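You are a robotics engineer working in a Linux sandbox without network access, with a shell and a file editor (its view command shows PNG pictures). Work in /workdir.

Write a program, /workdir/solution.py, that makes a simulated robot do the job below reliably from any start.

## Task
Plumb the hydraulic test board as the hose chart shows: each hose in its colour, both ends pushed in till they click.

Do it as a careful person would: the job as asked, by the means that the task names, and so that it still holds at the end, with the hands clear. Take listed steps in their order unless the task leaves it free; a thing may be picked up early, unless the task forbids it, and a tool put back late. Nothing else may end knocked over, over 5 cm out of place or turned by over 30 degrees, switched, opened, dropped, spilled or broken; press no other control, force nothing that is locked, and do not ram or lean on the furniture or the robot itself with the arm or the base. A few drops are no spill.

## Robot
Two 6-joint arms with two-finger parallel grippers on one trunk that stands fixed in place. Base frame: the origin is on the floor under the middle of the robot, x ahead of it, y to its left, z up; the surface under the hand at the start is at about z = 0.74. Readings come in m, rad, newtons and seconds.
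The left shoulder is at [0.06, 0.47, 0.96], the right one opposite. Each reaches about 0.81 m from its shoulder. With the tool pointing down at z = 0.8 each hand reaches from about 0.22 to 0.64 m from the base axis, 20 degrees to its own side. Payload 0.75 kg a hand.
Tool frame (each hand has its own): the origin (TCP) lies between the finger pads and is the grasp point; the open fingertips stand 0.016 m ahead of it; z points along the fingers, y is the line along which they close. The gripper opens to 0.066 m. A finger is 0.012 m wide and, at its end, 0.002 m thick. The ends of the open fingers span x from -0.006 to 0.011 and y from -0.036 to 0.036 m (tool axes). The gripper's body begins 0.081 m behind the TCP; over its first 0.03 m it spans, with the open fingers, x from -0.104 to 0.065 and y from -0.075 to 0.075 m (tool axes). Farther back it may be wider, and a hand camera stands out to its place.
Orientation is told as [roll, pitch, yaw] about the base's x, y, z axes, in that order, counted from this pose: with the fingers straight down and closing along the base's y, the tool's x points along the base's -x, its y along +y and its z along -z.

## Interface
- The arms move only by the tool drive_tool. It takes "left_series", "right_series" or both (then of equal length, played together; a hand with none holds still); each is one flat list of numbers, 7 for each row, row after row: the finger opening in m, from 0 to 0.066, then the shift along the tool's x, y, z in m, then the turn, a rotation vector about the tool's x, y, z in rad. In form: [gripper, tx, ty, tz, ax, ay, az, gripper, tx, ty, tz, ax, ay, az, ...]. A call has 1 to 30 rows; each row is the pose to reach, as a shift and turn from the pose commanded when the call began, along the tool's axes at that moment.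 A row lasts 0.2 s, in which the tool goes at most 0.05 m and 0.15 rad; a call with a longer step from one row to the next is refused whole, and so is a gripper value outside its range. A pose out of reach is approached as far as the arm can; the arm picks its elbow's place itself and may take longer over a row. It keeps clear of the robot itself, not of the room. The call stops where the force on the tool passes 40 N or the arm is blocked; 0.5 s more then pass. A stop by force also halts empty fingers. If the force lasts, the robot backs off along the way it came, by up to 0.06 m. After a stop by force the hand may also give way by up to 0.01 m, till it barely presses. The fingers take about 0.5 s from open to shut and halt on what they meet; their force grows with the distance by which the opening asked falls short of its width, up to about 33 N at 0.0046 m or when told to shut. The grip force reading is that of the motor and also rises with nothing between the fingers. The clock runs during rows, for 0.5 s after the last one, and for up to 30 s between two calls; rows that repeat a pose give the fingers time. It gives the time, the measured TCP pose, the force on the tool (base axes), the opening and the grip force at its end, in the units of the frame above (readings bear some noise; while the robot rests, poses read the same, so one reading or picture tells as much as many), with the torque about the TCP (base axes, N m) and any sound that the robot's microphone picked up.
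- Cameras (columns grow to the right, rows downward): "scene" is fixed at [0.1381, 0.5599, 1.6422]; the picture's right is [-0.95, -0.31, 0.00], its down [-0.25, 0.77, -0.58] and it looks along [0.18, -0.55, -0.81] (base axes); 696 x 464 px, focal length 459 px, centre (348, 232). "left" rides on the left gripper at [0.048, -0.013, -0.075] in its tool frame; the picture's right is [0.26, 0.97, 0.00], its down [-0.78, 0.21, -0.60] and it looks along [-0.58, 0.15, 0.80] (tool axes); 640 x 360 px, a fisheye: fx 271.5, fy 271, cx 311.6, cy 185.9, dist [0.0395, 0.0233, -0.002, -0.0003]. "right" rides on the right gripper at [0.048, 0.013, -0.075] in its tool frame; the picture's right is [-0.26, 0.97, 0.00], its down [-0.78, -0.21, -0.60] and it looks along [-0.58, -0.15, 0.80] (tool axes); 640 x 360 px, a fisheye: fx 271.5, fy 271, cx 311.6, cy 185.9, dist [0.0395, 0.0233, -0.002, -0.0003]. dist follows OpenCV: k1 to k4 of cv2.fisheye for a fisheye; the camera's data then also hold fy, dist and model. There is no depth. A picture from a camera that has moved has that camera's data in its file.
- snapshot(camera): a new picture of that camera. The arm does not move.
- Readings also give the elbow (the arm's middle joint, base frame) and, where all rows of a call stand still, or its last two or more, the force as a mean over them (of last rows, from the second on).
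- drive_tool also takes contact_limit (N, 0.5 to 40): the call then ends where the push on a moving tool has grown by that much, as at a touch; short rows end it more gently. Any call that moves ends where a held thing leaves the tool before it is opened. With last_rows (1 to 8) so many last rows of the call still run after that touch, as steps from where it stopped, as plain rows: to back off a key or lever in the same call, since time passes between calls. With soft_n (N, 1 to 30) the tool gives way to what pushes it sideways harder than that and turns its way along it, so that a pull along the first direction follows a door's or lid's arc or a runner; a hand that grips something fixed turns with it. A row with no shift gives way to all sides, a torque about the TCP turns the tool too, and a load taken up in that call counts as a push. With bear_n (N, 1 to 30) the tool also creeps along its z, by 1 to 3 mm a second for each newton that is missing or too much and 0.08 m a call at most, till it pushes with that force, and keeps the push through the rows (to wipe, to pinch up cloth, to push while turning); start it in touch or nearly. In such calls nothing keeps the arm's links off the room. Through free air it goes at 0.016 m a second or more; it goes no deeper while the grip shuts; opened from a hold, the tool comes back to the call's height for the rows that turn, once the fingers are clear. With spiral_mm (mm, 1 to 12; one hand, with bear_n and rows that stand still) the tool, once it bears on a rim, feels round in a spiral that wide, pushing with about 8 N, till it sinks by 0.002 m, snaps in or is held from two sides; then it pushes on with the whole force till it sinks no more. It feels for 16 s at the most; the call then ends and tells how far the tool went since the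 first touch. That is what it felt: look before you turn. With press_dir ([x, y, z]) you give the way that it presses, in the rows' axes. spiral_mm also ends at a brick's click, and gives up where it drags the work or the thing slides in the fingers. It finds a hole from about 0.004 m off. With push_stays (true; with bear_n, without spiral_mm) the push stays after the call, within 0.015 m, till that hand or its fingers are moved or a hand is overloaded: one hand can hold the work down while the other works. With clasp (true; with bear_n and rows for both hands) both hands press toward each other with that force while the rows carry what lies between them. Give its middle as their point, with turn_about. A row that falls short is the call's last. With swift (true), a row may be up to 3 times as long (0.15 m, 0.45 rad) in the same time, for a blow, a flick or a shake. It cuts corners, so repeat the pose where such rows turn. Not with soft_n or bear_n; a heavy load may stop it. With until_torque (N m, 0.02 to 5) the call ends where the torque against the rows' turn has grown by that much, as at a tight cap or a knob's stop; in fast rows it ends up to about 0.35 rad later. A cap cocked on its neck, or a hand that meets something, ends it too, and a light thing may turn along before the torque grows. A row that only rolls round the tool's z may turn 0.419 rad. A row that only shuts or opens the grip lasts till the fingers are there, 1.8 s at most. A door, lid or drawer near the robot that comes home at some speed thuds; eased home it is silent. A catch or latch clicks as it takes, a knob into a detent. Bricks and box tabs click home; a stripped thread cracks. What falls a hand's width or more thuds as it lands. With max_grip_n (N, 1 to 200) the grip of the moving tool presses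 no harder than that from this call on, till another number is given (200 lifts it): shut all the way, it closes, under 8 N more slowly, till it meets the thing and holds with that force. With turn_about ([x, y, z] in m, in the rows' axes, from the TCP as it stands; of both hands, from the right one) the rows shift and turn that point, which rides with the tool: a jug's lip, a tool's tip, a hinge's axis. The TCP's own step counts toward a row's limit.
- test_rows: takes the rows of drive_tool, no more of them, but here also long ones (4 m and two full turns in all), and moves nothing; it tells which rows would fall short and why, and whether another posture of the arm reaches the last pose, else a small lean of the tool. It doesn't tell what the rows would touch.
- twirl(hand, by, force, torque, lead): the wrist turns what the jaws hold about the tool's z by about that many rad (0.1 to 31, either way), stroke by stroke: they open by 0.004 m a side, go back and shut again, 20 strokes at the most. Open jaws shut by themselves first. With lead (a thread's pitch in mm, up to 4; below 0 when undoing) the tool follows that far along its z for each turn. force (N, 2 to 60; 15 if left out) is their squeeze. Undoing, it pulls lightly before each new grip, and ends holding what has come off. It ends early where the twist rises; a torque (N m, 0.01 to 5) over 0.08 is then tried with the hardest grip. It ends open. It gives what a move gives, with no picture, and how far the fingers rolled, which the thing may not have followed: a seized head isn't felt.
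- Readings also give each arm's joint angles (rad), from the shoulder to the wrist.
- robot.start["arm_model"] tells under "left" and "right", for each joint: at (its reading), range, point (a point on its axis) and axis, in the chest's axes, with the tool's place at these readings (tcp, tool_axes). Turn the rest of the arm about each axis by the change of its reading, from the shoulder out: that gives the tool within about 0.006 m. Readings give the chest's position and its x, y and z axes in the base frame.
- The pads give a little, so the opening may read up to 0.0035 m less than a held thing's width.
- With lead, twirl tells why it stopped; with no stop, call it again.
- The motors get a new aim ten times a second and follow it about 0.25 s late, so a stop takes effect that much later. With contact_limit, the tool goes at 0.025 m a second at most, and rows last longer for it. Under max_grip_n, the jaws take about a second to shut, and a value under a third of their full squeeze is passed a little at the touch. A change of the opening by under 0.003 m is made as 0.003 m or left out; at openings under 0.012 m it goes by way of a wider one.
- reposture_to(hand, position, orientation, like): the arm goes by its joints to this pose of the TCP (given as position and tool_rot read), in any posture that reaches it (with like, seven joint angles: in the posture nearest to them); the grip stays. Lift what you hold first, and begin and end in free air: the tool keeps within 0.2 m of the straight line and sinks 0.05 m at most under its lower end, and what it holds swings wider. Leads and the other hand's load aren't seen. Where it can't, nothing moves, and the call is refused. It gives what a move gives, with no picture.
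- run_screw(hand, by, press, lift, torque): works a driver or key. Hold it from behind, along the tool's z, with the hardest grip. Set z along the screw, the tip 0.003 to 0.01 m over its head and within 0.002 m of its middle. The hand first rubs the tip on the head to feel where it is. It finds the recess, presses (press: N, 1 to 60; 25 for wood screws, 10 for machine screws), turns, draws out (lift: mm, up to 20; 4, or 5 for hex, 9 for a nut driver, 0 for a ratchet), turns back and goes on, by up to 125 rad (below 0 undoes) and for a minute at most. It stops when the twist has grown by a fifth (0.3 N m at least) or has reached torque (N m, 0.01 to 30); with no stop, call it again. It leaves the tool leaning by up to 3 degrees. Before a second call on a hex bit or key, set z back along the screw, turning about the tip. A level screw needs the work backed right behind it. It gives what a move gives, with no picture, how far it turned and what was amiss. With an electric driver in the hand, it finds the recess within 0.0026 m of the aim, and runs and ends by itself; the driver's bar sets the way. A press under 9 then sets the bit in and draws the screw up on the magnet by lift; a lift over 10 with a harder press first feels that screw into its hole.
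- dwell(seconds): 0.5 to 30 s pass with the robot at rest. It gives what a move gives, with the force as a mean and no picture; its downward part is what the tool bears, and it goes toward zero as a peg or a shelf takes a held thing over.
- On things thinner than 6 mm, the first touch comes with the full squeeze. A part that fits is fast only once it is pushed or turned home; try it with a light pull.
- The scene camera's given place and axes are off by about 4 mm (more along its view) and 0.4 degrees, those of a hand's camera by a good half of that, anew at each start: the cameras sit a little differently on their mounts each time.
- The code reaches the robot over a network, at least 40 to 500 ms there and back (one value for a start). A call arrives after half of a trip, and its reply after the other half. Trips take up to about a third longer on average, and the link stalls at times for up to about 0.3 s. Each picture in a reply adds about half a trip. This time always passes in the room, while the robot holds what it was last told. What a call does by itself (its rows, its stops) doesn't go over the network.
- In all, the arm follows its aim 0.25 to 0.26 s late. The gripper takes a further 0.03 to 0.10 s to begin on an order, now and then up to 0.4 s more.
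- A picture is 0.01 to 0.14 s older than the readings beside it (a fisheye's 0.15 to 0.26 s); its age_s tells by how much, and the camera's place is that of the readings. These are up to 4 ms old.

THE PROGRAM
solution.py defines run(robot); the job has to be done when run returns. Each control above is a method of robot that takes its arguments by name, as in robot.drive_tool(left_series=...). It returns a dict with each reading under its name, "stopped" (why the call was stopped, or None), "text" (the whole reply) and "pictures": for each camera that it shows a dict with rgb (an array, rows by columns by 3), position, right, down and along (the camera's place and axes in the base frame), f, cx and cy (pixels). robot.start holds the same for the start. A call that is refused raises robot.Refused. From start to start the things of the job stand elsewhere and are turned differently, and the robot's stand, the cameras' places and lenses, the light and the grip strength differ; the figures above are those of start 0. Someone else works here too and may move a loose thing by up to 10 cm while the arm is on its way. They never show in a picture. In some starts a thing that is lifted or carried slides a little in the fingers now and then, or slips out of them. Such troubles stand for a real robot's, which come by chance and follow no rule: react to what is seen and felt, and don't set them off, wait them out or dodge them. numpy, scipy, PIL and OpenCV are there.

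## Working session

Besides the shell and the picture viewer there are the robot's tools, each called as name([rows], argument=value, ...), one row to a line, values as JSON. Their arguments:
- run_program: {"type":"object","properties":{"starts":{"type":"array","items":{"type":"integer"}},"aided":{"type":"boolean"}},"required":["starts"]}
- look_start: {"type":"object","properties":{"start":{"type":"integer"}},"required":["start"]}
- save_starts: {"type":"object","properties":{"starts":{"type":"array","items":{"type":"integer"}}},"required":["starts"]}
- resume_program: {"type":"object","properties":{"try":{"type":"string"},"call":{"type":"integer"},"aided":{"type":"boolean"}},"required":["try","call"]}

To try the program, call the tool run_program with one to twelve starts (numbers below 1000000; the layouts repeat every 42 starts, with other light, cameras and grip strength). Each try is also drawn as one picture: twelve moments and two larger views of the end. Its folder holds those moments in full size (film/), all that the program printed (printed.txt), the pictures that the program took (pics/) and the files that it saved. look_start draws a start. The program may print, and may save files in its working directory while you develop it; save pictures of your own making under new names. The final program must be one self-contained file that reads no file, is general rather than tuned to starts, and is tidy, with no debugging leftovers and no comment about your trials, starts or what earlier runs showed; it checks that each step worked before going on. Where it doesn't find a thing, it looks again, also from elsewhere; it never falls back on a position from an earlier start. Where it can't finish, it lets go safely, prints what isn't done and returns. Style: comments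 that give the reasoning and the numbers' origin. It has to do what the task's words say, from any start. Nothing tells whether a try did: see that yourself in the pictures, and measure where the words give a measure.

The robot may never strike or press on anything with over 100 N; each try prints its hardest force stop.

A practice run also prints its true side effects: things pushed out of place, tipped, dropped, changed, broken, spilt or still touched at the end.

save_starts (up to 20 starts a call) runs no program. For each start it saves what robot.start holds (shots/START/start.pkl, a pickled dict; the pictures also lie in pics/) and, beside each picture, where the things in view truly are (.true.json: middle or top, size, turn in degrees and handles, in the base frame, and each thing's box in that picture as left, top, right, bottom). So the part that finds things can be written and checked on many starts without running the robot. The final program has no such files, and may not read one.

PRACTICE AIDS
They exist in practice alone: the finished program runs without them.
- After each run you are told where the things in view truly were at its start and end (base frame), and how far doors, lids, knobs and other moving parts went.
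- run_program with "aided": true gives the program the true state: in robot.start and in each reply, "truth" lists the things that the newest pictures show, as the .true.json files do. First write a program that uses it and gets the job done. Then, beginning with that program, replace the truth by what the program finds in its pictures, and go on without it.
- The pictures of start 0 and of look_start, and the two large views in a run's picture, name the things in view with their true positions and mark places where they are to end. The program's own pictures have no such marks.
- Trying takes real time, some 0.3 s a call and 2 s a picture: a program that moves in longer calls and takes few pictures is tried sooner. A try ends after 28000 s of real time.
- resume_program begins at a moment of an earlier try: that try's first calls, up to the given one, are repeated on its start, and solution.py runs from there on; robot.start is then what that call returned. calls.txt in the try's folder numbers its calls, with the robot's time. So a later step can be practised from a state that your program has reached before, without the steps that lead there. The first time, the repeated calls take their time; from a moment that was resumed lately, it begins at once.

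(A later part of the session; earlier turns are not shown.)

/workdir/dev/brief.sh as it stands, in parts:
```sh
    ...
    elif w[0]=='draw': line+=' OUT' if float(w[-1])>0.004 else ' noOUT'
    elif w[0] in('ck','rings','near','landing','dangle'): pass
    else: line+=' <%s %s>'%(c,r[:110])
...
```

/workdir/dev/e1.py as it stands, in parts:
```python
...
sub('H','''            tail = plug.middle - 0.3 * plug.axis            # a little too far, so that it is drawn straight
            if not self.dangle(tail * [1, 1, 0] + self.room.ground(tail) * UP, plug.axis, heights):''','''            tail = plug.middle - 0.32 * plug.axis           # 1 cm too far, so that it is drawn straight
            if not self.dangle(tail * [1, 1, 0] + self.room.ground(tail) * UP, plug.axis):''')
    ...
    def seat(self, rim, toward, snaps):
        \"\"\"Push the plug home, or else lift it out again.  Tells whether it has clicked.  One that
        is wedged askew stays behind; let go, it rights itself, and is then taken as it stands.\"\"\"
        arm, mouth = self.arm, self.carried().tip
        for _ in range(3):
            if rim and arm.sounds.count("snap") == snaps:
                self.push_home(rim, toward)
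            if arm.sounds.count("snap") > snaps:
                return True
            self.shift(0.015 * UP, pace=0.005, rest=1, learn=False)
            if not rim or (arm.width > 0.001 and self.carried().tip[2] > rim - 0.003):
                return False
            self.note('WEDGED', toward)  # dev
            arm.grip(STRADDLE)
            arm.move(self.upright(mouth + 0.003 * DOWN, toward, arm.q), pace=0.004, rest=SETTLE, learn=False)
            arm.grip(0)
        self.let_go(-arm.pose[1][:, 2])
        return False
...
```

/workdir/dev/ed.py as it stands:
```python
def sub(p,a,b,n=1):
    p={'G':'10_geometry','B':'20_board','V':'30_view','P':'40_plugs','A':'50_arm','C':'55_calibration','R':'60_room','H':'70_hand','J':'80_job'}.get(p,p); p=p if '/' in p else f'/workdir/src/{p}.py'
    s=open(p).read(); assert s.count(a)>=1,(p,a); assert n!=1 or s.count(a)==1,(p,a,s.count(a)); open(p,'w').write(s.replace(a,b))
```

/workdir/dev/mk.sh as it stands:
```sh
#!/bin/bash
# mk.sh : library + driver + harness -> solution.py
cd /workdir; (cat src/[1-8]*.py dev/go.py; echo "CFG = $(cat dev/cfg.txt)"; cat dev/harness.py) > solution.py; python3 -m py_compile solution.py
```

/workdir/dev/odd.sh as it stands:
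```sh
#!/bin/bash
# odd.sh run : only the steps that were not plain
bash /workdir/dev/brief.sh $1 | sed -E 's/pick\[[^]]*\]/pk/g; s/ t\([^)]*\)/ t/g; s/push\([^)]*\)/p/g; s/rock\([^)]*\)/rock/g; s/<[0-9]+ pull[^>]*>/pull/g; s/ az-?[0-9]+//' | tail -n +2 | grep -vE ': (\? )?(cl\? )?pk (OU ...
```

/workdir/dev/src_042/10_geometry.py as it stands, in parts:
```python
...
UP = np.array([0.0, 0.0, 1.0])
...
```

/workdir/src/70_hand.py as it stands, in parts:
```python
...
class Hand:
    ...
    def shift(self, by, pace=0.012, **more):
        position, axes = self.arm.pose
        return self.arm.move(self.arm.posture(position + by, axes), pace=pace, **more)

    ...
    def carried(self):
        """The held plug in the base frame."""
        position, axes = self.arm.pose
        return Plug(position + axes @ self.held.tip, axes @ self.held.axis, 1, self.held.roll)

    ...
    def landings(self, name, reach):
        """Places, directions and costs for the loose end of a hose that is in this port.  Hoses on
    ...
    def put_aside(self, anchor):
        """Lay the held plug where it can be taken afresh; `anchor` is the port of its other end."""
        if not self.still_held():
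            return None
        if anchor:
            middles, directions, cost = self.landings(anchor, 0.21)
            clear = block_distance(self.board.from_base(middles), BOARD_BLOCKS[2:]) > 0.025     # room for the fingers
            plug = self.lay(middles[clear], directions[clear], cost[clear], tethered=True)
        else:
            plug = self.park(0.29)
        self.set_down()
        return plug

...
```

```bash
cd /workdir; grep -l "left the tool\|LOST" runs/04[1-9]*/log.txt | while read f; do echo $f; grep -n "left the tool\|LOST\|thud" $f | cut -c1-60 | head -5; done; cd dev; python3 - <<'E'
from ed import sub
sub('H','''            self.shift(0.015 * UP, pace=0.005, rest=1, learn=False)
            if not rim or (arm.width > 0.001 and self.carried().tip[2] > rim - 0.003):
                return False
''','''            depth = self.carried().tip[2]
            self.shift(0.015 * UP, pace=0.005, learn=False)
            if not rim or self.carried().tip[2] > depth + 0.005:    # it rises by 10 mm or more, or by 2
                return False
''')
sub('H','plug.middle - 0.32 * plug.axis           # 1 cm too far, so that it is drawn straight','plug.middle - 0.305 * plug.axis          # any farther, and it would rake up other hoses')
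sub('H','''            middles, directions, cost = self.landings(anchor, 0.21)
''','''            # A slack hose can spring back, or tip its plug up.  So if one went wrong, the next is drawn tighter.
            middles, directions, cost = self.landings(anchor, 0.21 + 0.02 * (len(self.awkward) % 2))
''')
E
cd ..; bash dev/mk.sh
```

```text
runs/044_start103/log.txt
103:264 634s STOPPED left joints allow a turn about the tool
runs/044_start95/log.txt
201:456 1061s HEARD thud
202:456 1061s STOPPED left joints allow a turn about the too
205:458 1067s LOST
runs/049_start137/log.txt
156:364 754s STOPPED left joints allow a turn about the tool
```

```bash
cd /workdir; echo "{'limit':3000,'drops':{135:0.05,138:0.05},'seed':1}" > dev/cfg.txt; bash dev/mk.sh; rm -rf dev/src_050; cp -r src dev/src_050
```

```text
(no output)
```

run_program(starts=[72,73,74,75,76,77,78,79,80,81,135,138], aided=true)

```text
start 72: the program ran to its end; ended at 1344 s after 676 calls; force stops 0; side effects: none; picture: runs/050_start72/film.png
truly, at the start (base frame, m): red hose middle [0.429, 0.276, 0.743]; red hose end middle [0.283, 0.277, 0.746], turned -90.0 degrees; red hose end middle [0.575, 0.278, 0.746], turned -90.0 degrees; blue hose middle [0.555, -0.226, 0.745]; blue hose end middle [0.412, -0.253, 0.746], turned -83.0 degrees; blue hose end middle [0.693, -0.179, 0.746], turned -68.0 degrees; yellow hose middle [0.476, 0.325, 0.743]; yellow hose end middle [0.33, 0.328, 0.746], turned -92.0 degrees; yellow hose end middle [0.622, 0.32, 0.746], turned -92.0 degrees; yellow hose middle [0.528, -0.229, 0.743]; yellow hose end middle [0.382, -0.219, 0.746], turned -90.0 degrees; yellow hose end middle [0.673, -0.241, 0.746], turned -87.0 degrees; green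 hose middle [0.56, 0.391, 0.743]; green hose end middle [0.414, 0.382, 0.746], turned -86.0 degrees; green hose end middle [0.706, 0.403, 0.746], turned -86.0 degrees; green hose middle [0.46, -0.147, 0.743]
truly, at the end (base frame, m): red hose middle [0.414, 0.177, 0.859]; red hose end middle [0.35, 0.197, 0.789], turned -93.0 degrees; red hose end middle [0.46, 0.194, 0.789], turned -24.0 degrees; blue hose middle [0.435, 0.142, 0.828]; blue hose end middle [0.35, 0.159, 0.789], turned -164.0 degrees; blue hose end middle [0.53, 0.17, 0.789], turned -98.0 degrees; yellow hose middle [0.435, 0.08, 0.855]; yellow hose end middle [0.35, 0.083, 0.789], turned -85.0 degrees; yellow hose end middle [0.505, 0.099, 0.789], turned 14.0 degrees; yellow hose middle [0.404, 0.11, 0.864]; yellow hose end middle [0.35, 0.121, 0.789], turned 15.0 degrees; yellow hose end middle [0.435, 0.099, 0.789], turned -35.0 degrees; green hose middle [0.422, 0.037, 0.843]; green hose end middle [0.35, 0.007, 0.789], turned 45.0 degrees; green hose end middle [0.505, 0.019, 0.789], turned -38.0 degrees; green hose middle [0.414, 0.059, 0.846]
All hoses are in, and each end has clicked.

start 73: the program ran to its end; ended at 1427 s after 728 calls; force stops 1, the hardest at 40 N; side effects: none; picture: runs/050_start73/film.png
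truly, at the start (base frame, m): red hose middle [0.434, 0.171, 0.743]; red hose end middle [0.288, 0.169, 0.746], turned -89.0 degrees; red hose end middle [0.58, 0.175, 0.746], turned -89.0 degrees; blue hose middle [0.523, -0.32, 0.743]; blue hose end middle [0.377, -0.332, 0.746], turned -84.0 degrees; blue hose end middle [0.668, -0.304, 0.746], turned -84.0 degrees; yellow hose middle [0.525, 0.257, 0.744]; yellow hose end middle [0.39, 0.204, 0.746], turned -63.0 degrees; yellow hose end middle [0.668, 0.272, 0.746], turned -92.0 degrees; yellow hose middle [0.434, -0.384, 0.743]; yellow hose end middle [0.288, -0.385, 0.746], turned -90.0 degrees; yellow hose end middle [0.581, -0.386, 0.746], turned -90.0 degrees; green hose middle [0.435, 0.256, 0.743]; green hose end middle [0.294, 0.25, 0.746], turned -68.0 degrees; green hose end middle [0.573, 0.214, 0.746], turned -114.0 degrees; green hose middle [0.447, -0.245, 0.743]
truly, at the end (base frame, m): red hose middle [0.415, 0.078, 0.859]; red hose end middle [0.35, 0.097, 0.789], turned -76.0 degrees; red hose end middle [0.46, 0.094, 0.789], turned -26.0 degrees; blue hose middle [0.444, 0.049, 0.846]; blue hose end middle [0.35, 0.059, 0.789], turned -76.0 degrees; blue hose end middle [0.53, 0.069, 0.789], turned -11.0 degrees; yellow hose middle [0.435, -0.02, 0.855]; yellow hose end middle [0.35, -0.017, 0.789], turned -86.0 degrees; yellow hose end middle [0.505, -0.001, 0.789], turned 16.0 degrees; yellow hose middle [0.376, -0.024, 0.817]; yellow hose end middle [0.435, -0.001, 0.789], turned 114.0 degrees; yellow hose end middle [0.35, 0.021, 0.789], turned 104.0 degrees; green hose middle [0.44, -0.08, 0.852]; green hose end middle [0.35, -0.093, 0.789], turned -45.0 degrees; green hose end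 middle [0.505, -0.081, 0.789], turned -95.0 degrees; green hose middle [0.414, -0.06, 0.859]
All hoses are in, and each end has clicked.

start 74: the program ran to its end; ended at 1438 s after 742 calls; force stops 2, the hardest at 43 N; side effects: none; picture: runs/050_start74/film.png
truly, at the start (base frame, m): red hose middle [0.46, 0.172, 0.743]; red hose end middle [0.314, 0.174, 0.746], turned -90.0 degrees; red hose end middle [0.606, 0.174, 0.746], turned -90.0 degrees; blue hose middle [0.492, -0.337, 0.743]; blue hose end middle [0.346, -0.341, 0.746], turned -88.0 degrees; blue hose end middle [0.638, -0.33, 0.746], turned -88.0 degrees; yellow hose middle [0.455, 0.226, 0.743]; yellow hose end middle [0.309, 0.225, 0.746], turned -90.0 degrees; yellow hose end middle [0.601, 0.223, 0.746], turned -90.0 degrees; yellow hose middle [0.436, -0.356, 0.743]; yellow hose end middle [0.29, -0.352, 0.746], turned -92.0 degrees; yellow hose end middle [0.582, -0.363, 0.746], turned -92.0 degrees; green hose middle [0.46, 0.259, 0.743]; green hose end middle [0.314, 0.26, 0.746], turned -90.0 degrees; green hose end middle [0.606, 0.26, 0.746], turned -90.0 degrees; green hose middle [0.46, -0.247, 0.743]
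truly, at the end (base frame, m): red hose middle [0.415, 0.079, 0.859]; red hose end middle [0.35, 0.097, 0.789], turned -75.0 degrees; red hose end middle [0.46, 0.094, 0.789], turned -25.0 degrees; blue hose middle [0.444, 0.052, 0.847]; blue hose end middle [0.349, 0.059, 0.789], turned -75.0 degrees; blue hose end middle [0.53, 0.07, 0.789], turned -15.0 degrees; yellow hose middle [0.433, -0.018, 0.857]; yellow hose end middle [0.35, -0.017, 0.789], turned -80.0 degrees; yellow hose end middle [0.504, -0.001, 0.789], turned 21.0 degrees; yellow hose middle [0.397, -0.007, 0.861]; yellow hose end middle [0.349, 0.021, 0.789], turned -96.0 degrees; yellow hose end middle [0.435, -0.001, 0.789], turned -34.0 degrees; green hose middle [0.433, -0.074, 0.854]; green hose end middle [0.505, -0.08, 0.789], turned 154.0 degrees; green hose end middle [0.35, -0.093, 0.789], turned 85.0 degrees; green hose middle [0.414, -0.049, 0.854]
All hoses are in, and each end has clicked.

start 75: the program ran to its end; ended at 1538 s after 708 calls; force stops 0; side effects: none; picture: runs/050_start75/film.png
truly, at the start (base frame, m): red hose middle [0.392, 0.171, 0.743]; red hose end middle [0.246, 0.166, 0.746], turned -87.0 degrees; red hose end middle [0.538, 0.18, 0.746], turned -87.0 degrees; blue hose middle [0.402, -0.326, 0.743]; blue hose end middle [0.256, -0.324, 0.746], turned -90.0 degrees; blue hose end middle [0.549, -0.323, 0.746], turned -90.0 degrees; yellow hose middle [0.41, 0.22, 0.743]; yellow hose end middle [0.264, 0.217, 0.746], turned -90.0 degrees; yellow hose end middle [0.556, 0.219, 0.746], turned -90.0 degrees; yellow hose middle [0.465, -0.386, 0.743]; yellow hose end middle [0.319, -0.385, 0.746], turned -91.0 degrees;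 yellow hose end middle [0.611, -0.389, 0.746], turned -91.0 degrees; green hose middle [0.481, 0.255, 0.743]; green hose end middle [0.335, 0.253, 0.746], turned -89.0 degrees; green hose end middle [0.628, 0.26, 0.746], turned -89.0 degrees; green hose middle [0.392, -0.246, 0.743]
truly, at the end (base frame, m): red hose middle [0.35, 0.061, 0.812]; red hose end middle [0.3, 0.097, 0.789], turned -150.0 degrees; red hose end middle [0.41, 0.094, 0.789], turned -115.0 degrees; blue hose middle [0.384, 0.042, 0.825]; blue hose end middle [0.3, 0.059, 0.789], turned -153.0 degrees; blue hose end middle [0.48, 0.069, 0.789], turned -87.0 degrees; yellow hose middle [0.378, -0.036, 0.841]; yellow hose end middle [0.3, -0.017, 0.789], turned -144.0 degrees; yellow hose end middle [0.455, -0.001, 0.789], turned -47.0 degrees; yellow hose middle [0.338, -0.028, 0.83]; yellow hose end middle [0.3, 0.021, 0.789], turned -150.0 degrees; yellow hose end middle [0.385, -0.001, 0.789], turned -95.0 degrees; green hose middle [0.369, -0.059, 0.821]; green hose end middle [0.3, -0.093, 0.789], turned 25.0 degrees; green hose end middle [0.455, -0.081, 0.789], turned -1.0 degrees; green hose middle [0.339, -0.043, 0.808]
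All hoses are in, and each end has clicked.

start 76: the program ran to its end; ended at 1539 s after 716 calls; force stops 2, the hardest at 49 N; side effects: none; picture: runs/050_start76/film.png
truly, at the start (base frame, m): red hose middle [0.448, 0.269, 0.743]; red hose end middle [0.302, 0.263, 0.746], turned -87.0 degrees; red hose end middle [0.594, 0.279, 0.746], turned -87.0 degrees; blue hose middle [0.537, -0.21, 0.743]; blue hose end middle [0.392, -0.229, 0.746], turned -82.0 degrees; blue hose end middle [0.681, -0.186, 0.746], turned -82.0 degrees; yellow hose middle [0.467, 0.326, 0.743]; yellow hose end middle [0.321, 0.325, 0.746], turned -90.0 degrees; yellow hose end middle [0.613, 0.324, 0.746], turned -90.0 degrees; yellow hose middle [0.496, -0.267, 0.743]; yellow hose end middle [0.351, -0.288, 0.746], turned -82.0 degrees; yellow hose end middle [0.641, -0.25, 0.746], turned -82.0 degrees; green hose middle [0.555, 0.368, 0.743]; green hose end middle [0.409, 0.361, 0.746], turned -87.0 degrees; green hose end middle [0.701, 0.378, 0.746], turned -87.0 degrees; green hose middle [0.46, -0.147, 0.743]
truly, at the end (base frame, m): red hose middle [0.415, 0.191, 0.863]; red hose end middle [0.46, 0.194, 0.789], turned 96.0 degrees; red hose end middle [0.35, 0.197, 0.789], turned 179.0 degrees; blue hose middle [0.436, 0.141, 0.831]; blue hose end middle [0.35, 0.159, 0.789], turned -164.0 degrees; blue hose end middle [0.53, 0.169, 0.789], turned -77.0 degrees; yellow hose middle [0.434, 0.083, 0.856]; yellow hose end middle [0.35, 0.083, 0.789], turned -83.0 degrees; yellow hose end middle [0.505, 0.099, 0.789], turned 16.0 degrees; yellow hose middle [0.403, 0.1, 0.863]; yellow hose end middle [0.35, 0.121, 0.789], turned -73.0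 degrees; yellow hose end middle [0.435, 0.099, 0.789], turned -40.0 degrees; green hose middle [0.435, 0.024, 0.855]; green hose end middle [0.35, 0.007, 0.789], turned -42.0 degrees; green hose end middle [0.505, 0.019, 0.789], turned -98.0 degrees; green hose middle [0.412, 0.052, 0.854]
All hoses are in, and each end has clicked.

start 77: the program ran to its end; ended at 1441 s after 706 calls; force stops 1, the hardest at 40 N; side effects: none; picture: runs/050_start77/film.png
truly, at the start (base frame, m): red hose middle [0.477, 0.22, 0.743]; red hose end middle [0.331, 0.213, 0.746], turned -87.0 degrees; red hose end middle [0.623, 0.23, 0.746], turned -87.0 degrees; blue hose middle [0.554, -0.259, 0.745]; blue hose end middle [0.409, -0.274, 0.746], turned -89.0 degrees; blue hose end middle [0.697, -0.228, 0.746], turned -77.0 degrees; yellow hose middle [0.582, 0.303, 0.744]; yellow hose end middle [0.449, 0.36, 0.746], turned -122.0 degrees; yellow hose end middle [0.723, 0.264, 0.746], turned -101.0 degrees; yellow hose middle [0.538, -0.331, 0.743]; yellow hose end middle [0.392, -0.329, 0.746], turned -91.0 degrees; yellow hose end middle [0.684, -0.335, 0.746], turned -91.0 degrees; green hose middle [0.505, 0.285, 0.743]; green hose end middle [0.359, 0.285, 0.746], turned -90.0 degrees; green hose end middle [0.651, 0.293, 0.746], turned -83.0 degrees; green hose middle [0.487, -0.198, 0.743]
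truly, at the end (base frame, m): red hose middle [0.467, 0.127, 0.858]; red hose end middle [0.4, 0.147, 0.789], turned -75.0 degrees; red hose end middle [0.51, 0.144, 0.789], turned -25.0 degrees; blue hose middle [0.494, 0.116, 0.848]; blue hose end middle [0.4, 0.109, 0.789], turned 16.0 degrees; blue hose end middle [0.58, 0.119, 0.789], turned -19.0 degrees; yellow hose middle [0.452, 0.044, 0.862]; yellow hose end middle [0.4, 0.071, 0.789], turned -81.0 degrees; yellow hose end middle [0.485, 0.049, 0.789], turned -32.0 degrees; yellow hose middle [0.482, 0.039, 0.809]; yellow hose end middle [0.4, 0.033, 0.789], turned 6.0 degrees; yellow hose end middle [0.555, 0.049, 0.789], turned 45.0 degrees; green hose middle [0.487, -0.033, 0.855]; green hose end middle [0.4, -0.043, 0.789], turned -75.0 degrees; green hose end middle [0.555, -0.032, 0.789], turned -123.0 degrees; green hose middle [0.458, -0.001, 0.86]
All hoses are in, and each end has clicked.

start 78: the program ran to its end; ended at 1589 s after 710 calls; force stops 0; side effects: none; picture: runs/050_start78/film.png
truly, at the start (base frame, m): red hose middle [0.399, 0.218, 0.743]; red hose end middle [0.252, 0.216, 0.746], turned -89.0 degrees; red hose end middle [0.545, 0.223, 0.746], turned -89.0 degrees; blue hose middle [0.495, -0.282, 0.743]; blue hose end middle [0.349, -0.285, 0.746], turned -88.0 degrees; blue hose end middle [0.641, -0.275, 0.746], turned -88.0 degrees; yellow hose middle [0.434, 0.259, 0.743]; yellow hose end middle [0.288, 0.25, 0.746], turned -87.0 degrees; yellow hose end middle [0.58, 0.264, 0.746], turned -87.0 degrees; yellow hose middle [0.501, -0.337, 0.743]; yellow hose end middle [0.355, -0.344, 0.746], turned -88.0 degrees; yellow hose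 end middle [0.648, -0.333, 0.746], turned -88.0 degrees; green hose middle [0.47, 0.333, 0.743]; green hose end middle [0.324, 0.317, 0.746], turned -83.0 degrees; green hose end middle [0.615, 0.352, 0.746], turned -83.0 degrees; green hose middle [0.404, -0.195, 0.743]
truly, at the end (base frame, m): red hose middle [0.348, 0.125, 0.809]; red hose end middle [0.3, 0.147, 0.789], turned -152.0 degrees; red hose end middle [0.41, 0.145, 0.789], turned -145.0 degrees; blue hose middle [0.384, 0.092, 0.828]; blue hose end middle [0.3, 0.109, 0.789], turned -143.0 degrees; blue hose end middle [0.48, 0.12, 0.789], turned -108.0 degrees; yellow hose middle [0.378, 0.023, 0.847]; yellow hose end middle [0.3, 0.033, 0.789], turned -142.0 degrees; yellow hose end middle [0.455, 0.05, 0.789], turned -46.0 degrees; yellow hose middle [0.336, 0.025, 0.815]; yellow hose end middle [0.3, 0.071, 0.789], turned -144.0 degrees; yellow hose end middle [0.385, 0.05, 0.789], turned -96.0 degrees; green hose middle [0.379, -0.015, 0.845]; green hose end middle [0.3, -0.043, 0.789], turned 29.0 degrees; green hose end middle [0.455, -0.031, 0.789], turned -100.0 degrees; green hose middle [0.355, 0.011, 0.848]
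All hoses are in, and each end has clicked.

start 79: the program ran to its end; ended at 1643 s after 743 calls; force stops 1, the hardest at 48 N; side effects: none; picture: runs/050_start79/film.png
truly, at the start (base frame, m): red hose middle [0.401, 0.173, 0.743]; red hose end middle [0.255, 0.174, 0.746], turned -90.0 degrees; red hose end middle [0.547, 0.175, 0.746], turned -90.0 degrees; blue hose middle [0.435, -0.328, 0.743]; blue hose end middle [0.289, -0.322, 0.746], turned -92.0 degrees; blue hose end middle [0.581, -0.332, 0.746], turned -92.0 degrees; yellow hose middle [0.497, 0.21, 0.743]; yellow hose end middle [0.351, 0.218, 0.746], turned -94.0 degrees; yellow hose end middle [0.643, 0.199, 0.746], turned -94.0 degrees; yellow hose middle [0.423, -0.374, 0.743]; yellow hose end middle [0.278, -0.386, 0.746], turned -86.0 degrees; yellow hose end middle [0.569, -0.366, 0.746], turned -86.0 degrees; green hose middle [0.474, 0.297, 0.744]; green hose end middle [0.33, 0.322, 0.746], turned -99.0 degrees; green hose end middle [0.619, 0.277, 0.746], turned -99.0 degrees; green hose middle [0.41, -0.247, 0.743]
truly, at the end (base frame, m): red hose middle [0.34, 0.079, 0.81]; red hose end middle [0.3, 0.097, 0.789], turned -155.0 degrees; red hose end middle [0.41, 0.095, 0.789], turned -143.0 degrees; blue hose middle [0.385, 0.041, 0.828]; blue hose end middle [0.3, 0.059, 0.789], turned -144.0 degrees; blue hose end middle [0.48, 0.069, 0.789], turned -80.0 degrees; yellow hose middle [0.382, -0.032, 0.826]; yellow hose end middle [0.3, -0.017, 0.789], turned -150.0 degrees; yellow hose end middle [0.455, -0.001, 0.789], turned 1.0 degrees; yellow hose middle [0.338, -0.023, 0.81]; yellow hose end middle [0.3, 0.022, 0.789], turned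 -149.0 degrees; yellow hose end middle [0.385, -0.001, 0.789], turned -72.0 degrees; green hose middle [0.368, -0.055, 0.824]; green hose end middle [0.3, -0.055, 0.789], turned 23.0 degrees; green hose end middle [0.385, -0.081, 0.789], turned -137.0 degrees; green hose middle [0.388, -0.071, 0.846]
All hoses are in, and each end has clicked.

start 80: the program ran to its end; ended at 1377 s after 688 calls; force stops 0; side effects: none; picture: runs/050_start80/film.png
truly, at the start (base frame, m): red hose middle [0.457, 0.167, 0.743]; red hose end middle [0.311, 0.174, 0.746], turned -92.0 degrees; red hose end middle [0.604, 0.164, 0.746], turned -92.0 degrees; blue hose middle [0.471, -0.329, 0.743]; blue hose end middle [0.324, -0.331, 0.746], turned -89.0 degrees; blue hose end middle [0.617, -0.324, 0.746], turned -89.0 degrees; yellow hose middle [0.536, 0.225, 0.743]; yellow hose end middle [0.394, 0.193, 0.746], turned -88.0 degrees; yellow hose end middle [0.675, 0.269, 0.746], turned -74.0 degrees; yellow hose middle [0.49, -0.379, 0.743]; yellow hose end middle [0.344, -0.368, 0.746], turned -95.0 degrees; yellow hose end middle [0.635, -0.393, 0.746], turned -95.0 degrees; green hose middle [0.502, 0.245, 0.744]; green hose end middle [0.357, 0.252, 0.746], turned -86.0 degrees; green hose end middle [0.645, 0.215, 0.746], turned -107.0 degrees; green hose middle [0.453, -0.243, 0.743]
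truly, at the end (base frame, m): red hose middle [0.416, 0.079, 0.859]; red hose end middle [0.35, 0.097, 0.789], turned -75.0 degrees; red hose end middle [0.46, 0.094, 0.789], turned -24.0 degrees; blue hose middle [0.446, 0.053, 0.848]; blue hose end middle [0.35, 0.059, 0.789], turned -74.0 degrees; blue hose end middle [0.53, 0.07, 0.789], turned -19.0 degrees; yellow hose middle [0.435, -0.017, 0.856]; yellow hose end middle [0.35, -0.017, 0.789], turned -89.0 degrees; yellow hose end middle [0.505, -0.001, 0.789], turned 16.0 degrees; yellow hose middle [0.402, -0.005, 0.861]; yellow hose end middle [0.35, 0.021, 0.789], turned -82.0 degrees; yellow hose end middle [0.435, -0.001, 0.789], turned -34.0 degrees; green hose middle [0.435, -0.076, 0.855]; green hose end middle [0.35, -0.093, 0.789], turned -44.0 degrees; green hose end middle [0.505, -0.081, 0.789], turned -95.0 degrees; green hose middle [0.414, -0.049, 0.853]
All hoses are in, and each end has clicked.

start 81: the program ran to its end; ended at 1486 s after 744 calls; force stops 0; side effects: none; picture: runs/050_start81/film.png
truly, at the start (base frame, m): red hose middle [0.379, 0.229, 0.743]; red hose end middle [0.233, 0.229, 0.746], turned -89.0 degrees; red hose end middle [0.525, 0.232, 0.746], turned -90.0 degrees; blue hose middle [0.482, -0.308, 0.744]; blue hose end middle [0.341, -0.27, 0.746], turned -105.0 degrees; blue hose end middle [0.626, -0.334, 0.746], turned -99.0 degrees; yellow hose middle [0.504, 0.264, 0.743]; yellow hose end middle [0.36, 0.239, 0.746], turned -81.0 degrees; yellow hose end middle [0.649, 0.286, 0.746], turned -81.0 degrees; yellow hose middle [0.424, -0.301, 0.743]; yellow hose end middle [0.286, -0.347, 0.746], turned -71.0 degrees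; yellow hose end middle [0.566, -0.265, 0.746], turned -78.0 degrees; green hose middle [0.445, 0.313, 0.743]; green hose end middle [0.299, 0.319, 0.746], turned -92.0 degrees; green hose end middle [0.592, 0.31, 0.746], turned -92.0 degrees; green hose middle [0.406, -0.198, 0.743]
truly, at the end (base frame, m): red hose middle [0.348, 0.113, 0.812]; red hose end middle [0.3, 0.147, 0.789], turned -149.0 degrees; red hose end middle [0.41, 0.144, 0.789], turned -114.0 degrees; blue hose middle [0.383, 0.091, 0.828]; blue hose end middle [0.3, 0.108, 0.789], turned -150.0 degrees; blue hose end middle [0.48, 0.12, 0.789], turned -105.0 degrees; yellow hose middle [0.376, 0.011, 0.829]; yellow hose end middle [0.3, 0.033, 0.789], turned -151.0 degrees; yellow hose end middle [0.455, 0.049, 0.789], turned -48.0 degrees; yellow hose middle [0.346, 0.052, 0.828]; yellow hose end middle [0.3, 0.071, 0.789], turned -179.0 degrees; yellow hose end middle [0.385, 0.05, 0.789], turned -125.0 degrees; green hose middle [0.381, -0.012, 0.843]; green hose end middle [0.3, -0.043, 0.789], turned -5.0 degrees; green hose end middle [0.455, -0.031, 0.789], turned -95.0 degrees; green hose middle [0.364, 0.009, 0.84]
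All hoses are in, and each end has clicked.

start 135: the program ran to its end; ended at 1517 s after 754 calls; force stops 1, the hardest at 40 N; side effects: none; picture: runs/050_start135/film.png
truly, at the start (base frame, m): red hose middle [0.403, 0.22, 0.743]; red hose end middle [0.257, 0.217, 0.746], turned -88.0 degrees; red hose end middle [0.549, 0.226, 0.746], turned -88.0 degrees; blue hose middle [0.534, -0.291, 0.743]; blue hose end middle [0.388, -0.299, 0.746], turned -86.0 degrees; blue hose end middle [0.68, -0.279, 0.746], turned -86.0 degrees; yellow hose middle [0.507, 0.27, 0.743]; yellow hose end middle [0.362, 0.286, 0.746], turned -97.0 degrees; yellow hose end middle [0.652, 0.25, 0.746], turned -97.0 degrees; yellow hose middle [0.461, -0.309, 0.743]; yellow hose end middle [0.316, -0.329, 0.746], turned -83.0 degrees; yellow hose end middle [0.606, -0.293, 0.746], turned -83.0 degrees; green hose middle [0.418, 0.311, 0.743]; green hose end middle [0.272, 0.312, 0.746], turned -90.0 degrees; green hose end middle [0.564, 0.313, 0.746], turned -90.0 degrees; green hose middle [0.408, -0.189, 0.743]
truly, at the end (base frame, m): red hose middle [0.35, 0.11, 0.817]; red hose end middle [0.3, 0.147, 0.789], turned -144.0 degrees; red hose end middle [0.41, 0.145, 0.789], turned -114.0 degrees; blue hose middle [0.383, 0.092, 0.828]; blue hose end middle [0.3, 0.109, 0.789], turned -144.0 degrees; blue hose end middle [0.48, 0.12, 0.789], turned -110.0 degrees; yellow hose middle [0.378, 0.017, 0.84]; yellow hose end middle [0.3, 0.033, 0.789], turned -144.0 degrees; yellow hose end middle [0.455, 0.049, 0.789], turned -44.0 degrees; yellow hose middle [0.339, 0.025, 0.822]; yellow hose end middle [0.3, 0.071, 0.789], turned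 -143.0 degrees; yellow hose end middle [0.385, 0.05, 0.789], turned -90.0 degrees; green hose middle [0.371, -0.022, 0.826]; green hose end middle [0.3, -0.043, 0.789], turned 30.0 degrees; green hose end middle [0.455, -0.031, 0.789], turned -35.0 degrees; green hose middle [0.355, 0.013, 0.846]
All hoses are in, and each end has clicked.

start 138: the program ran to its end; ended at 3491 s after 1402 calls; force stops 0; side effects: none; picture: runs/050_start138/film.png
truly, at the start (base frame, m): red hose middle [0.39, 0.17, 0.743]; red hose end middle [0.244, 0.174, 0.746], turned -91.0 degrees; red hose end middle [0.537, 0.17, 0.746], turned -91.0 degrees; blue hose middle [0.49, -0.319, 0.743]; blue hose end middle [0.344, -0.333, 0.746], turned -83.0 degrees; blue hose end middle [0.635, -0.301, 0.746], turned -84.0 degrees; yellow hose middle [0.469, 0.222, 0.743]; yellow hose end middle [0.323, 0.208, 0.746], turned -84.0 degrees; yellow hose end middle [0.614, 0.235, 0.746], turned -81.0 degrees; yellow hose middle [0.419, -0.371, 0.743]; yellow hose end middle [0.273, -0.386, 0.746], turned -85.0 degrees; yellow hose end middle [0.564, -0.359, 0.746], turned -85.0 degrees; green hose middle [0.407, 0.246, 0.743]; green hose end middle [0.262, 0.246, 0.746], turned -94.0 degrees; green hose end middle [0.552, 0.266, 0.746], turned -79.0 degrees; green hose middle [0.394, -0.238, 0.743]
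truly, at the end (base frame, m): red hose middle [0.348, 0.077, 0.809]; red hose end middle [0.3, 0.097, 0.789], turned -152.0 degrees; red hose end middle [0.41, 0.095, 0.789], turned -145.0 degrees; blue hose middle [0.377, 0.055, 0.824]; blue hose end middle [0.3, 0.059, 0.789], turned 130.0 degrees; blue hose end middle [0.479, 0.07, 0.79], turned -112.0 degrees; yellow hose middle [0.356, -0.003, 0.804]; yellow hose end middle [0.455, 0.0, 0.789], turned 133.0 degrees; yellow hose end middle [0.3, -0.017, 0.789], turned -52.0 degrees; yellow hose middle [0.682, 0.585, 0.747]; yellow hose end middle [0.584, 0.661, 0.747], turned -66.0 degrees; yellow hose end middle [0.737, 0.458, 0.747], turned -13.0 degrees; green hose middle [0.374, -0.062, 0.83]; green hose end middle [0.3, -0.093, 0.789], turned 11.0 degrees; green hose end middle [0.455, -0.081, 0.789], turned -32.0 degrees; green hose middle [0.36, -0.022, 0.818]
Not done: the yellow hose from 1 to boom base.
```

```bash
cd /workdir; sed -i "s/'rings','near','landing','dangle')/'rings','near','landing','dangle','peel')/" dev/brief.sh; for s in 72 73 74 75 76 77 78 79 80 81 135; do echo "-- $s"; bash dev/odd.sh 050_start$s | grep -v "passes \[('yellow', 'right'), ('blue', 'right'), ('white', 'left'), ('green', 'left')\]" | grep -vE ': (\? )?(cl\? )?pk (OUT )?(slide\S+ )?t( t)+ (SNAP p|p SNAP rock)$' | cut -c1-200; done; echo 138;  bash dev/odd.sh 050_start138 | cut -c1-260 | head -30
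```

```text
-- 72
42 88s passes [('blue', 'right'), ('yellow', 'right'), ('white', 'left'), ('green', 'left')]:
136 287s give yellow right: <144 crowded 1> pk laid
182 384s give green left: <190 crowded 1> pk laid
610 1215s plug white 6 : OUT pk t t p SNAP rock
671 1334s inspect right: <676 END> <676 real 3025 cpu 53>
-- 73
141 289s give blue right: <149 crowded 0> pk laid
188 381s give green left: STOP@203 pk laid
301 600s plug yellow 1 : cl? L L pk t t SNAP p
413 817s plug red P : OUT pk t t SNAP p
469 927s plug green 3 : pk t t p rock rock t t p rock rock laid
635 1246s plug white bucket base @5: ? <637 AMBIGUOUS> ? pk t t SNAP p
723 1416s inspect right: <728 END> <728 real 3170 cpu 56>
-- 74
46 91s give yellow right: STOP@61 pk laid
193 392s give green left: <201 crowded 0> STOP@208 pk <220 crowded 0> pk L pk laid
452 880s plug red P : OUT pk t t SNAP p
509 995s plug green 3 : pk t t p rock rock slide-1.5 t t SNAP p
737 1427s inspect right: <742 END> <742 real 3108 cpu 58>
-- 75
703 1527s inspect right: <708 END> <708 real 3225 cpu 55>
-- 76
113 265s receive white right: cl? pk <133 REFUSED reposture_to it found no way there; nothing moved> laid
399 885s plug red P : LOOSE STOP@414 pk LOOSE STOP@431 pk L OUT pk t t t SNAP p
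710 1527s inspect right: <715 END> <715 real 3364 cpu 57>
-- 77
65 137s receive yellow left: pk <85 REFUSED reposture_to it found no way there; nothing moved> laid
116 244s receive white right: pk <138 REFUSED reposture_to it found no way there; nothing moved> laid
168 364s receive blue left: pk <188 REFUSED reposture_to it found no way there; nothing moved> laid
219 472s receive green right: pk <241 REFUSED reposture_to it found no way there; nothing moved> laid
524 1085s plug green 4 : pk <543 MISS [ 0.    0.05 -0.05 -0.    0.04 -0.01]> t t t SNAP p
556 1148s plug green stick rod @4: ? pk t t p SNAP STOP@578 rock
697 1430s inspect right: <702 END> <702 real 3267 cpu 50>
-- 78
705 1577s inspect right: <710 END> <710 real 3251 cpu 56>
-- 79
46 103s passes [('yellow', 'right'), ('blue', 'right'), ('green', 'left'), ('white', 'left')]:
299 680s plug yellow 1 : OUT cl? pk t t SNAP p
470 1051s plug green 3 : <478 crowded 0> <478 crowded 0> pk t t SNAP p
527 1175s plug green 4 : <537 crowded 0> <537 crowded 0> LOOSE STOP@542 pk <554 crowded 0> <554 crowded 0> L pk t t SNAP p
644 1428s plug white bucket base @5: ? OUT pk OUT t t SNAP p
738 1632s inspect right: <743 END> <743 real 3316 cpu 63>
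-- 80
69 142s receive yellow left: pk <89 REFUSED reposture_to it found no way there; nothing moved> laid
165 346s receive blue left: pk <185 REFUSED reposture_to it found no way there; nothing moved> laid
681 1366s inspect right: <686 END> <686 real 3134 cpu 53>
-- 81
143 307s give blue right: <151 crowded 1> pk laid
333 688s plug yellow boom base @1: ? LOOSE pk laid
353 730s plug yellow boom base @1: LOOSE pk laid
445 894s plug red P : OUT pk t t SNAP p
739 1475s inspect right: <744 END> <744 real 3218 cpu 56>
-- 135
188 399s give green left: STOP@203 pk laid
303 622s plug yellow 1 : pk <324 NO PORT POSTURE> laid
749 1507s inspect right: <754 END> <754 real 3261 cpu 56>
138
46 110s passes [('yellow', 'right'), ('blue', 'right'), ('white', 'left'), ('green', 'left')]:
190 467s give green left: pk <212 DEVDROP 0.80 [-0.004  0.029  0.858] w 0.0000> <214 LOST>
215 524s receive green right: <221 on board 0 0 ['mid [0.3084 0.0008 0.7888] az -82 dip 24 s 0.69', 'mid [ 0.3919 -0.0716  0.8003] az -161 dip 53> pk laid
250 602s plug yellow 2 : pk <273 DEVDROP 0.96 [0.001 0.032 0.857] w 0.0000> <276 LOST>
309 729s plug yellow boom rod @2: ? pk slide3.5 t t t t t t t SNAP p
342 811s plug yellow 1 : cl? pk THUD <362 DEVDROP 0.91 [0.174 0.414 1.004] w 0.0000> <363 LOST>
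363 852s plug yellow 1 : L cl? L LOOSE pk THUD <390 DEVDROP 0.96 [0.287 0.601 1.035] w 0.0000> <391 LOST>
391 918s plug yellow 1 : L cl? L cl? cl? L L L cl? cl? OUT L L L cl? L L cl? cl? L cl? L L cl? cl? pk L L cl? L L L cl? OUT L cl? cl? OUT L cl? L cl?
527 1237s plug yellow 1 : L cl? L L cl? L L L L L OUT cl? L cl? L cl? L cl? cl? L L cl? OUT L cl? cl? L L cl? cl?
738 1767s plug green 3 : pk <756 NO PORT POSTURE> laid
786 1874s plug green stick base @3: ? pk t t p SNAP rock
843 2002s plug green stick rod @4: ? pk THUD <863 DEVDROP 0.16 [ 0.023 -0.192  0.86 ] w 0.0000> <868 LOST>
985 2322s plug white bucket rod @6: ? pk <1001 NO PORT POSTURE> OUT laid
1006 2373s plug white bucket rod @6: pk OUT t t t p rock rock t t t t t t p rock rock laid
1047 2470s plug white bucket rod @6: OUT cl? ? OUT pk t t SNAP p
1089 2568s plug yellow 1 : L cl? L cl? cl? OUT <1113 TROUBLE 4.4876 3> L L <1117 TROUBLE 4.6777 3> OUT cl? cl? L cl? OUT cl? <1141 TROUBLE 5.1098 3> pk OUT L L cl? OUT cl? L cl? cl? OUT L L cl? cl? L OUT cl? L L L L OUT <1219 TROUBLE 4.3778 3> cl? OUT cl? OUT 
1245 3031s plug yellow 1 : L L OUT <1256 TROUBLE 4.5548 3> cl? OUT <1261 TROUBLE 6.4301 3> cl? noOUT L <1268 TROUBLE 4.3453 1> cl? cl? OUT <1275 TROUBLE 4.3059 3> L L cl? L OUT cl? L L L L OUT <1310 TROUBLE 4.6918 3> cl? OUT L cl? OUT OUT cl? L <1331 TROUBLE 5
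1397 3479s inspect right: <1402 END> <1402 real 6524 cpu 196>
```

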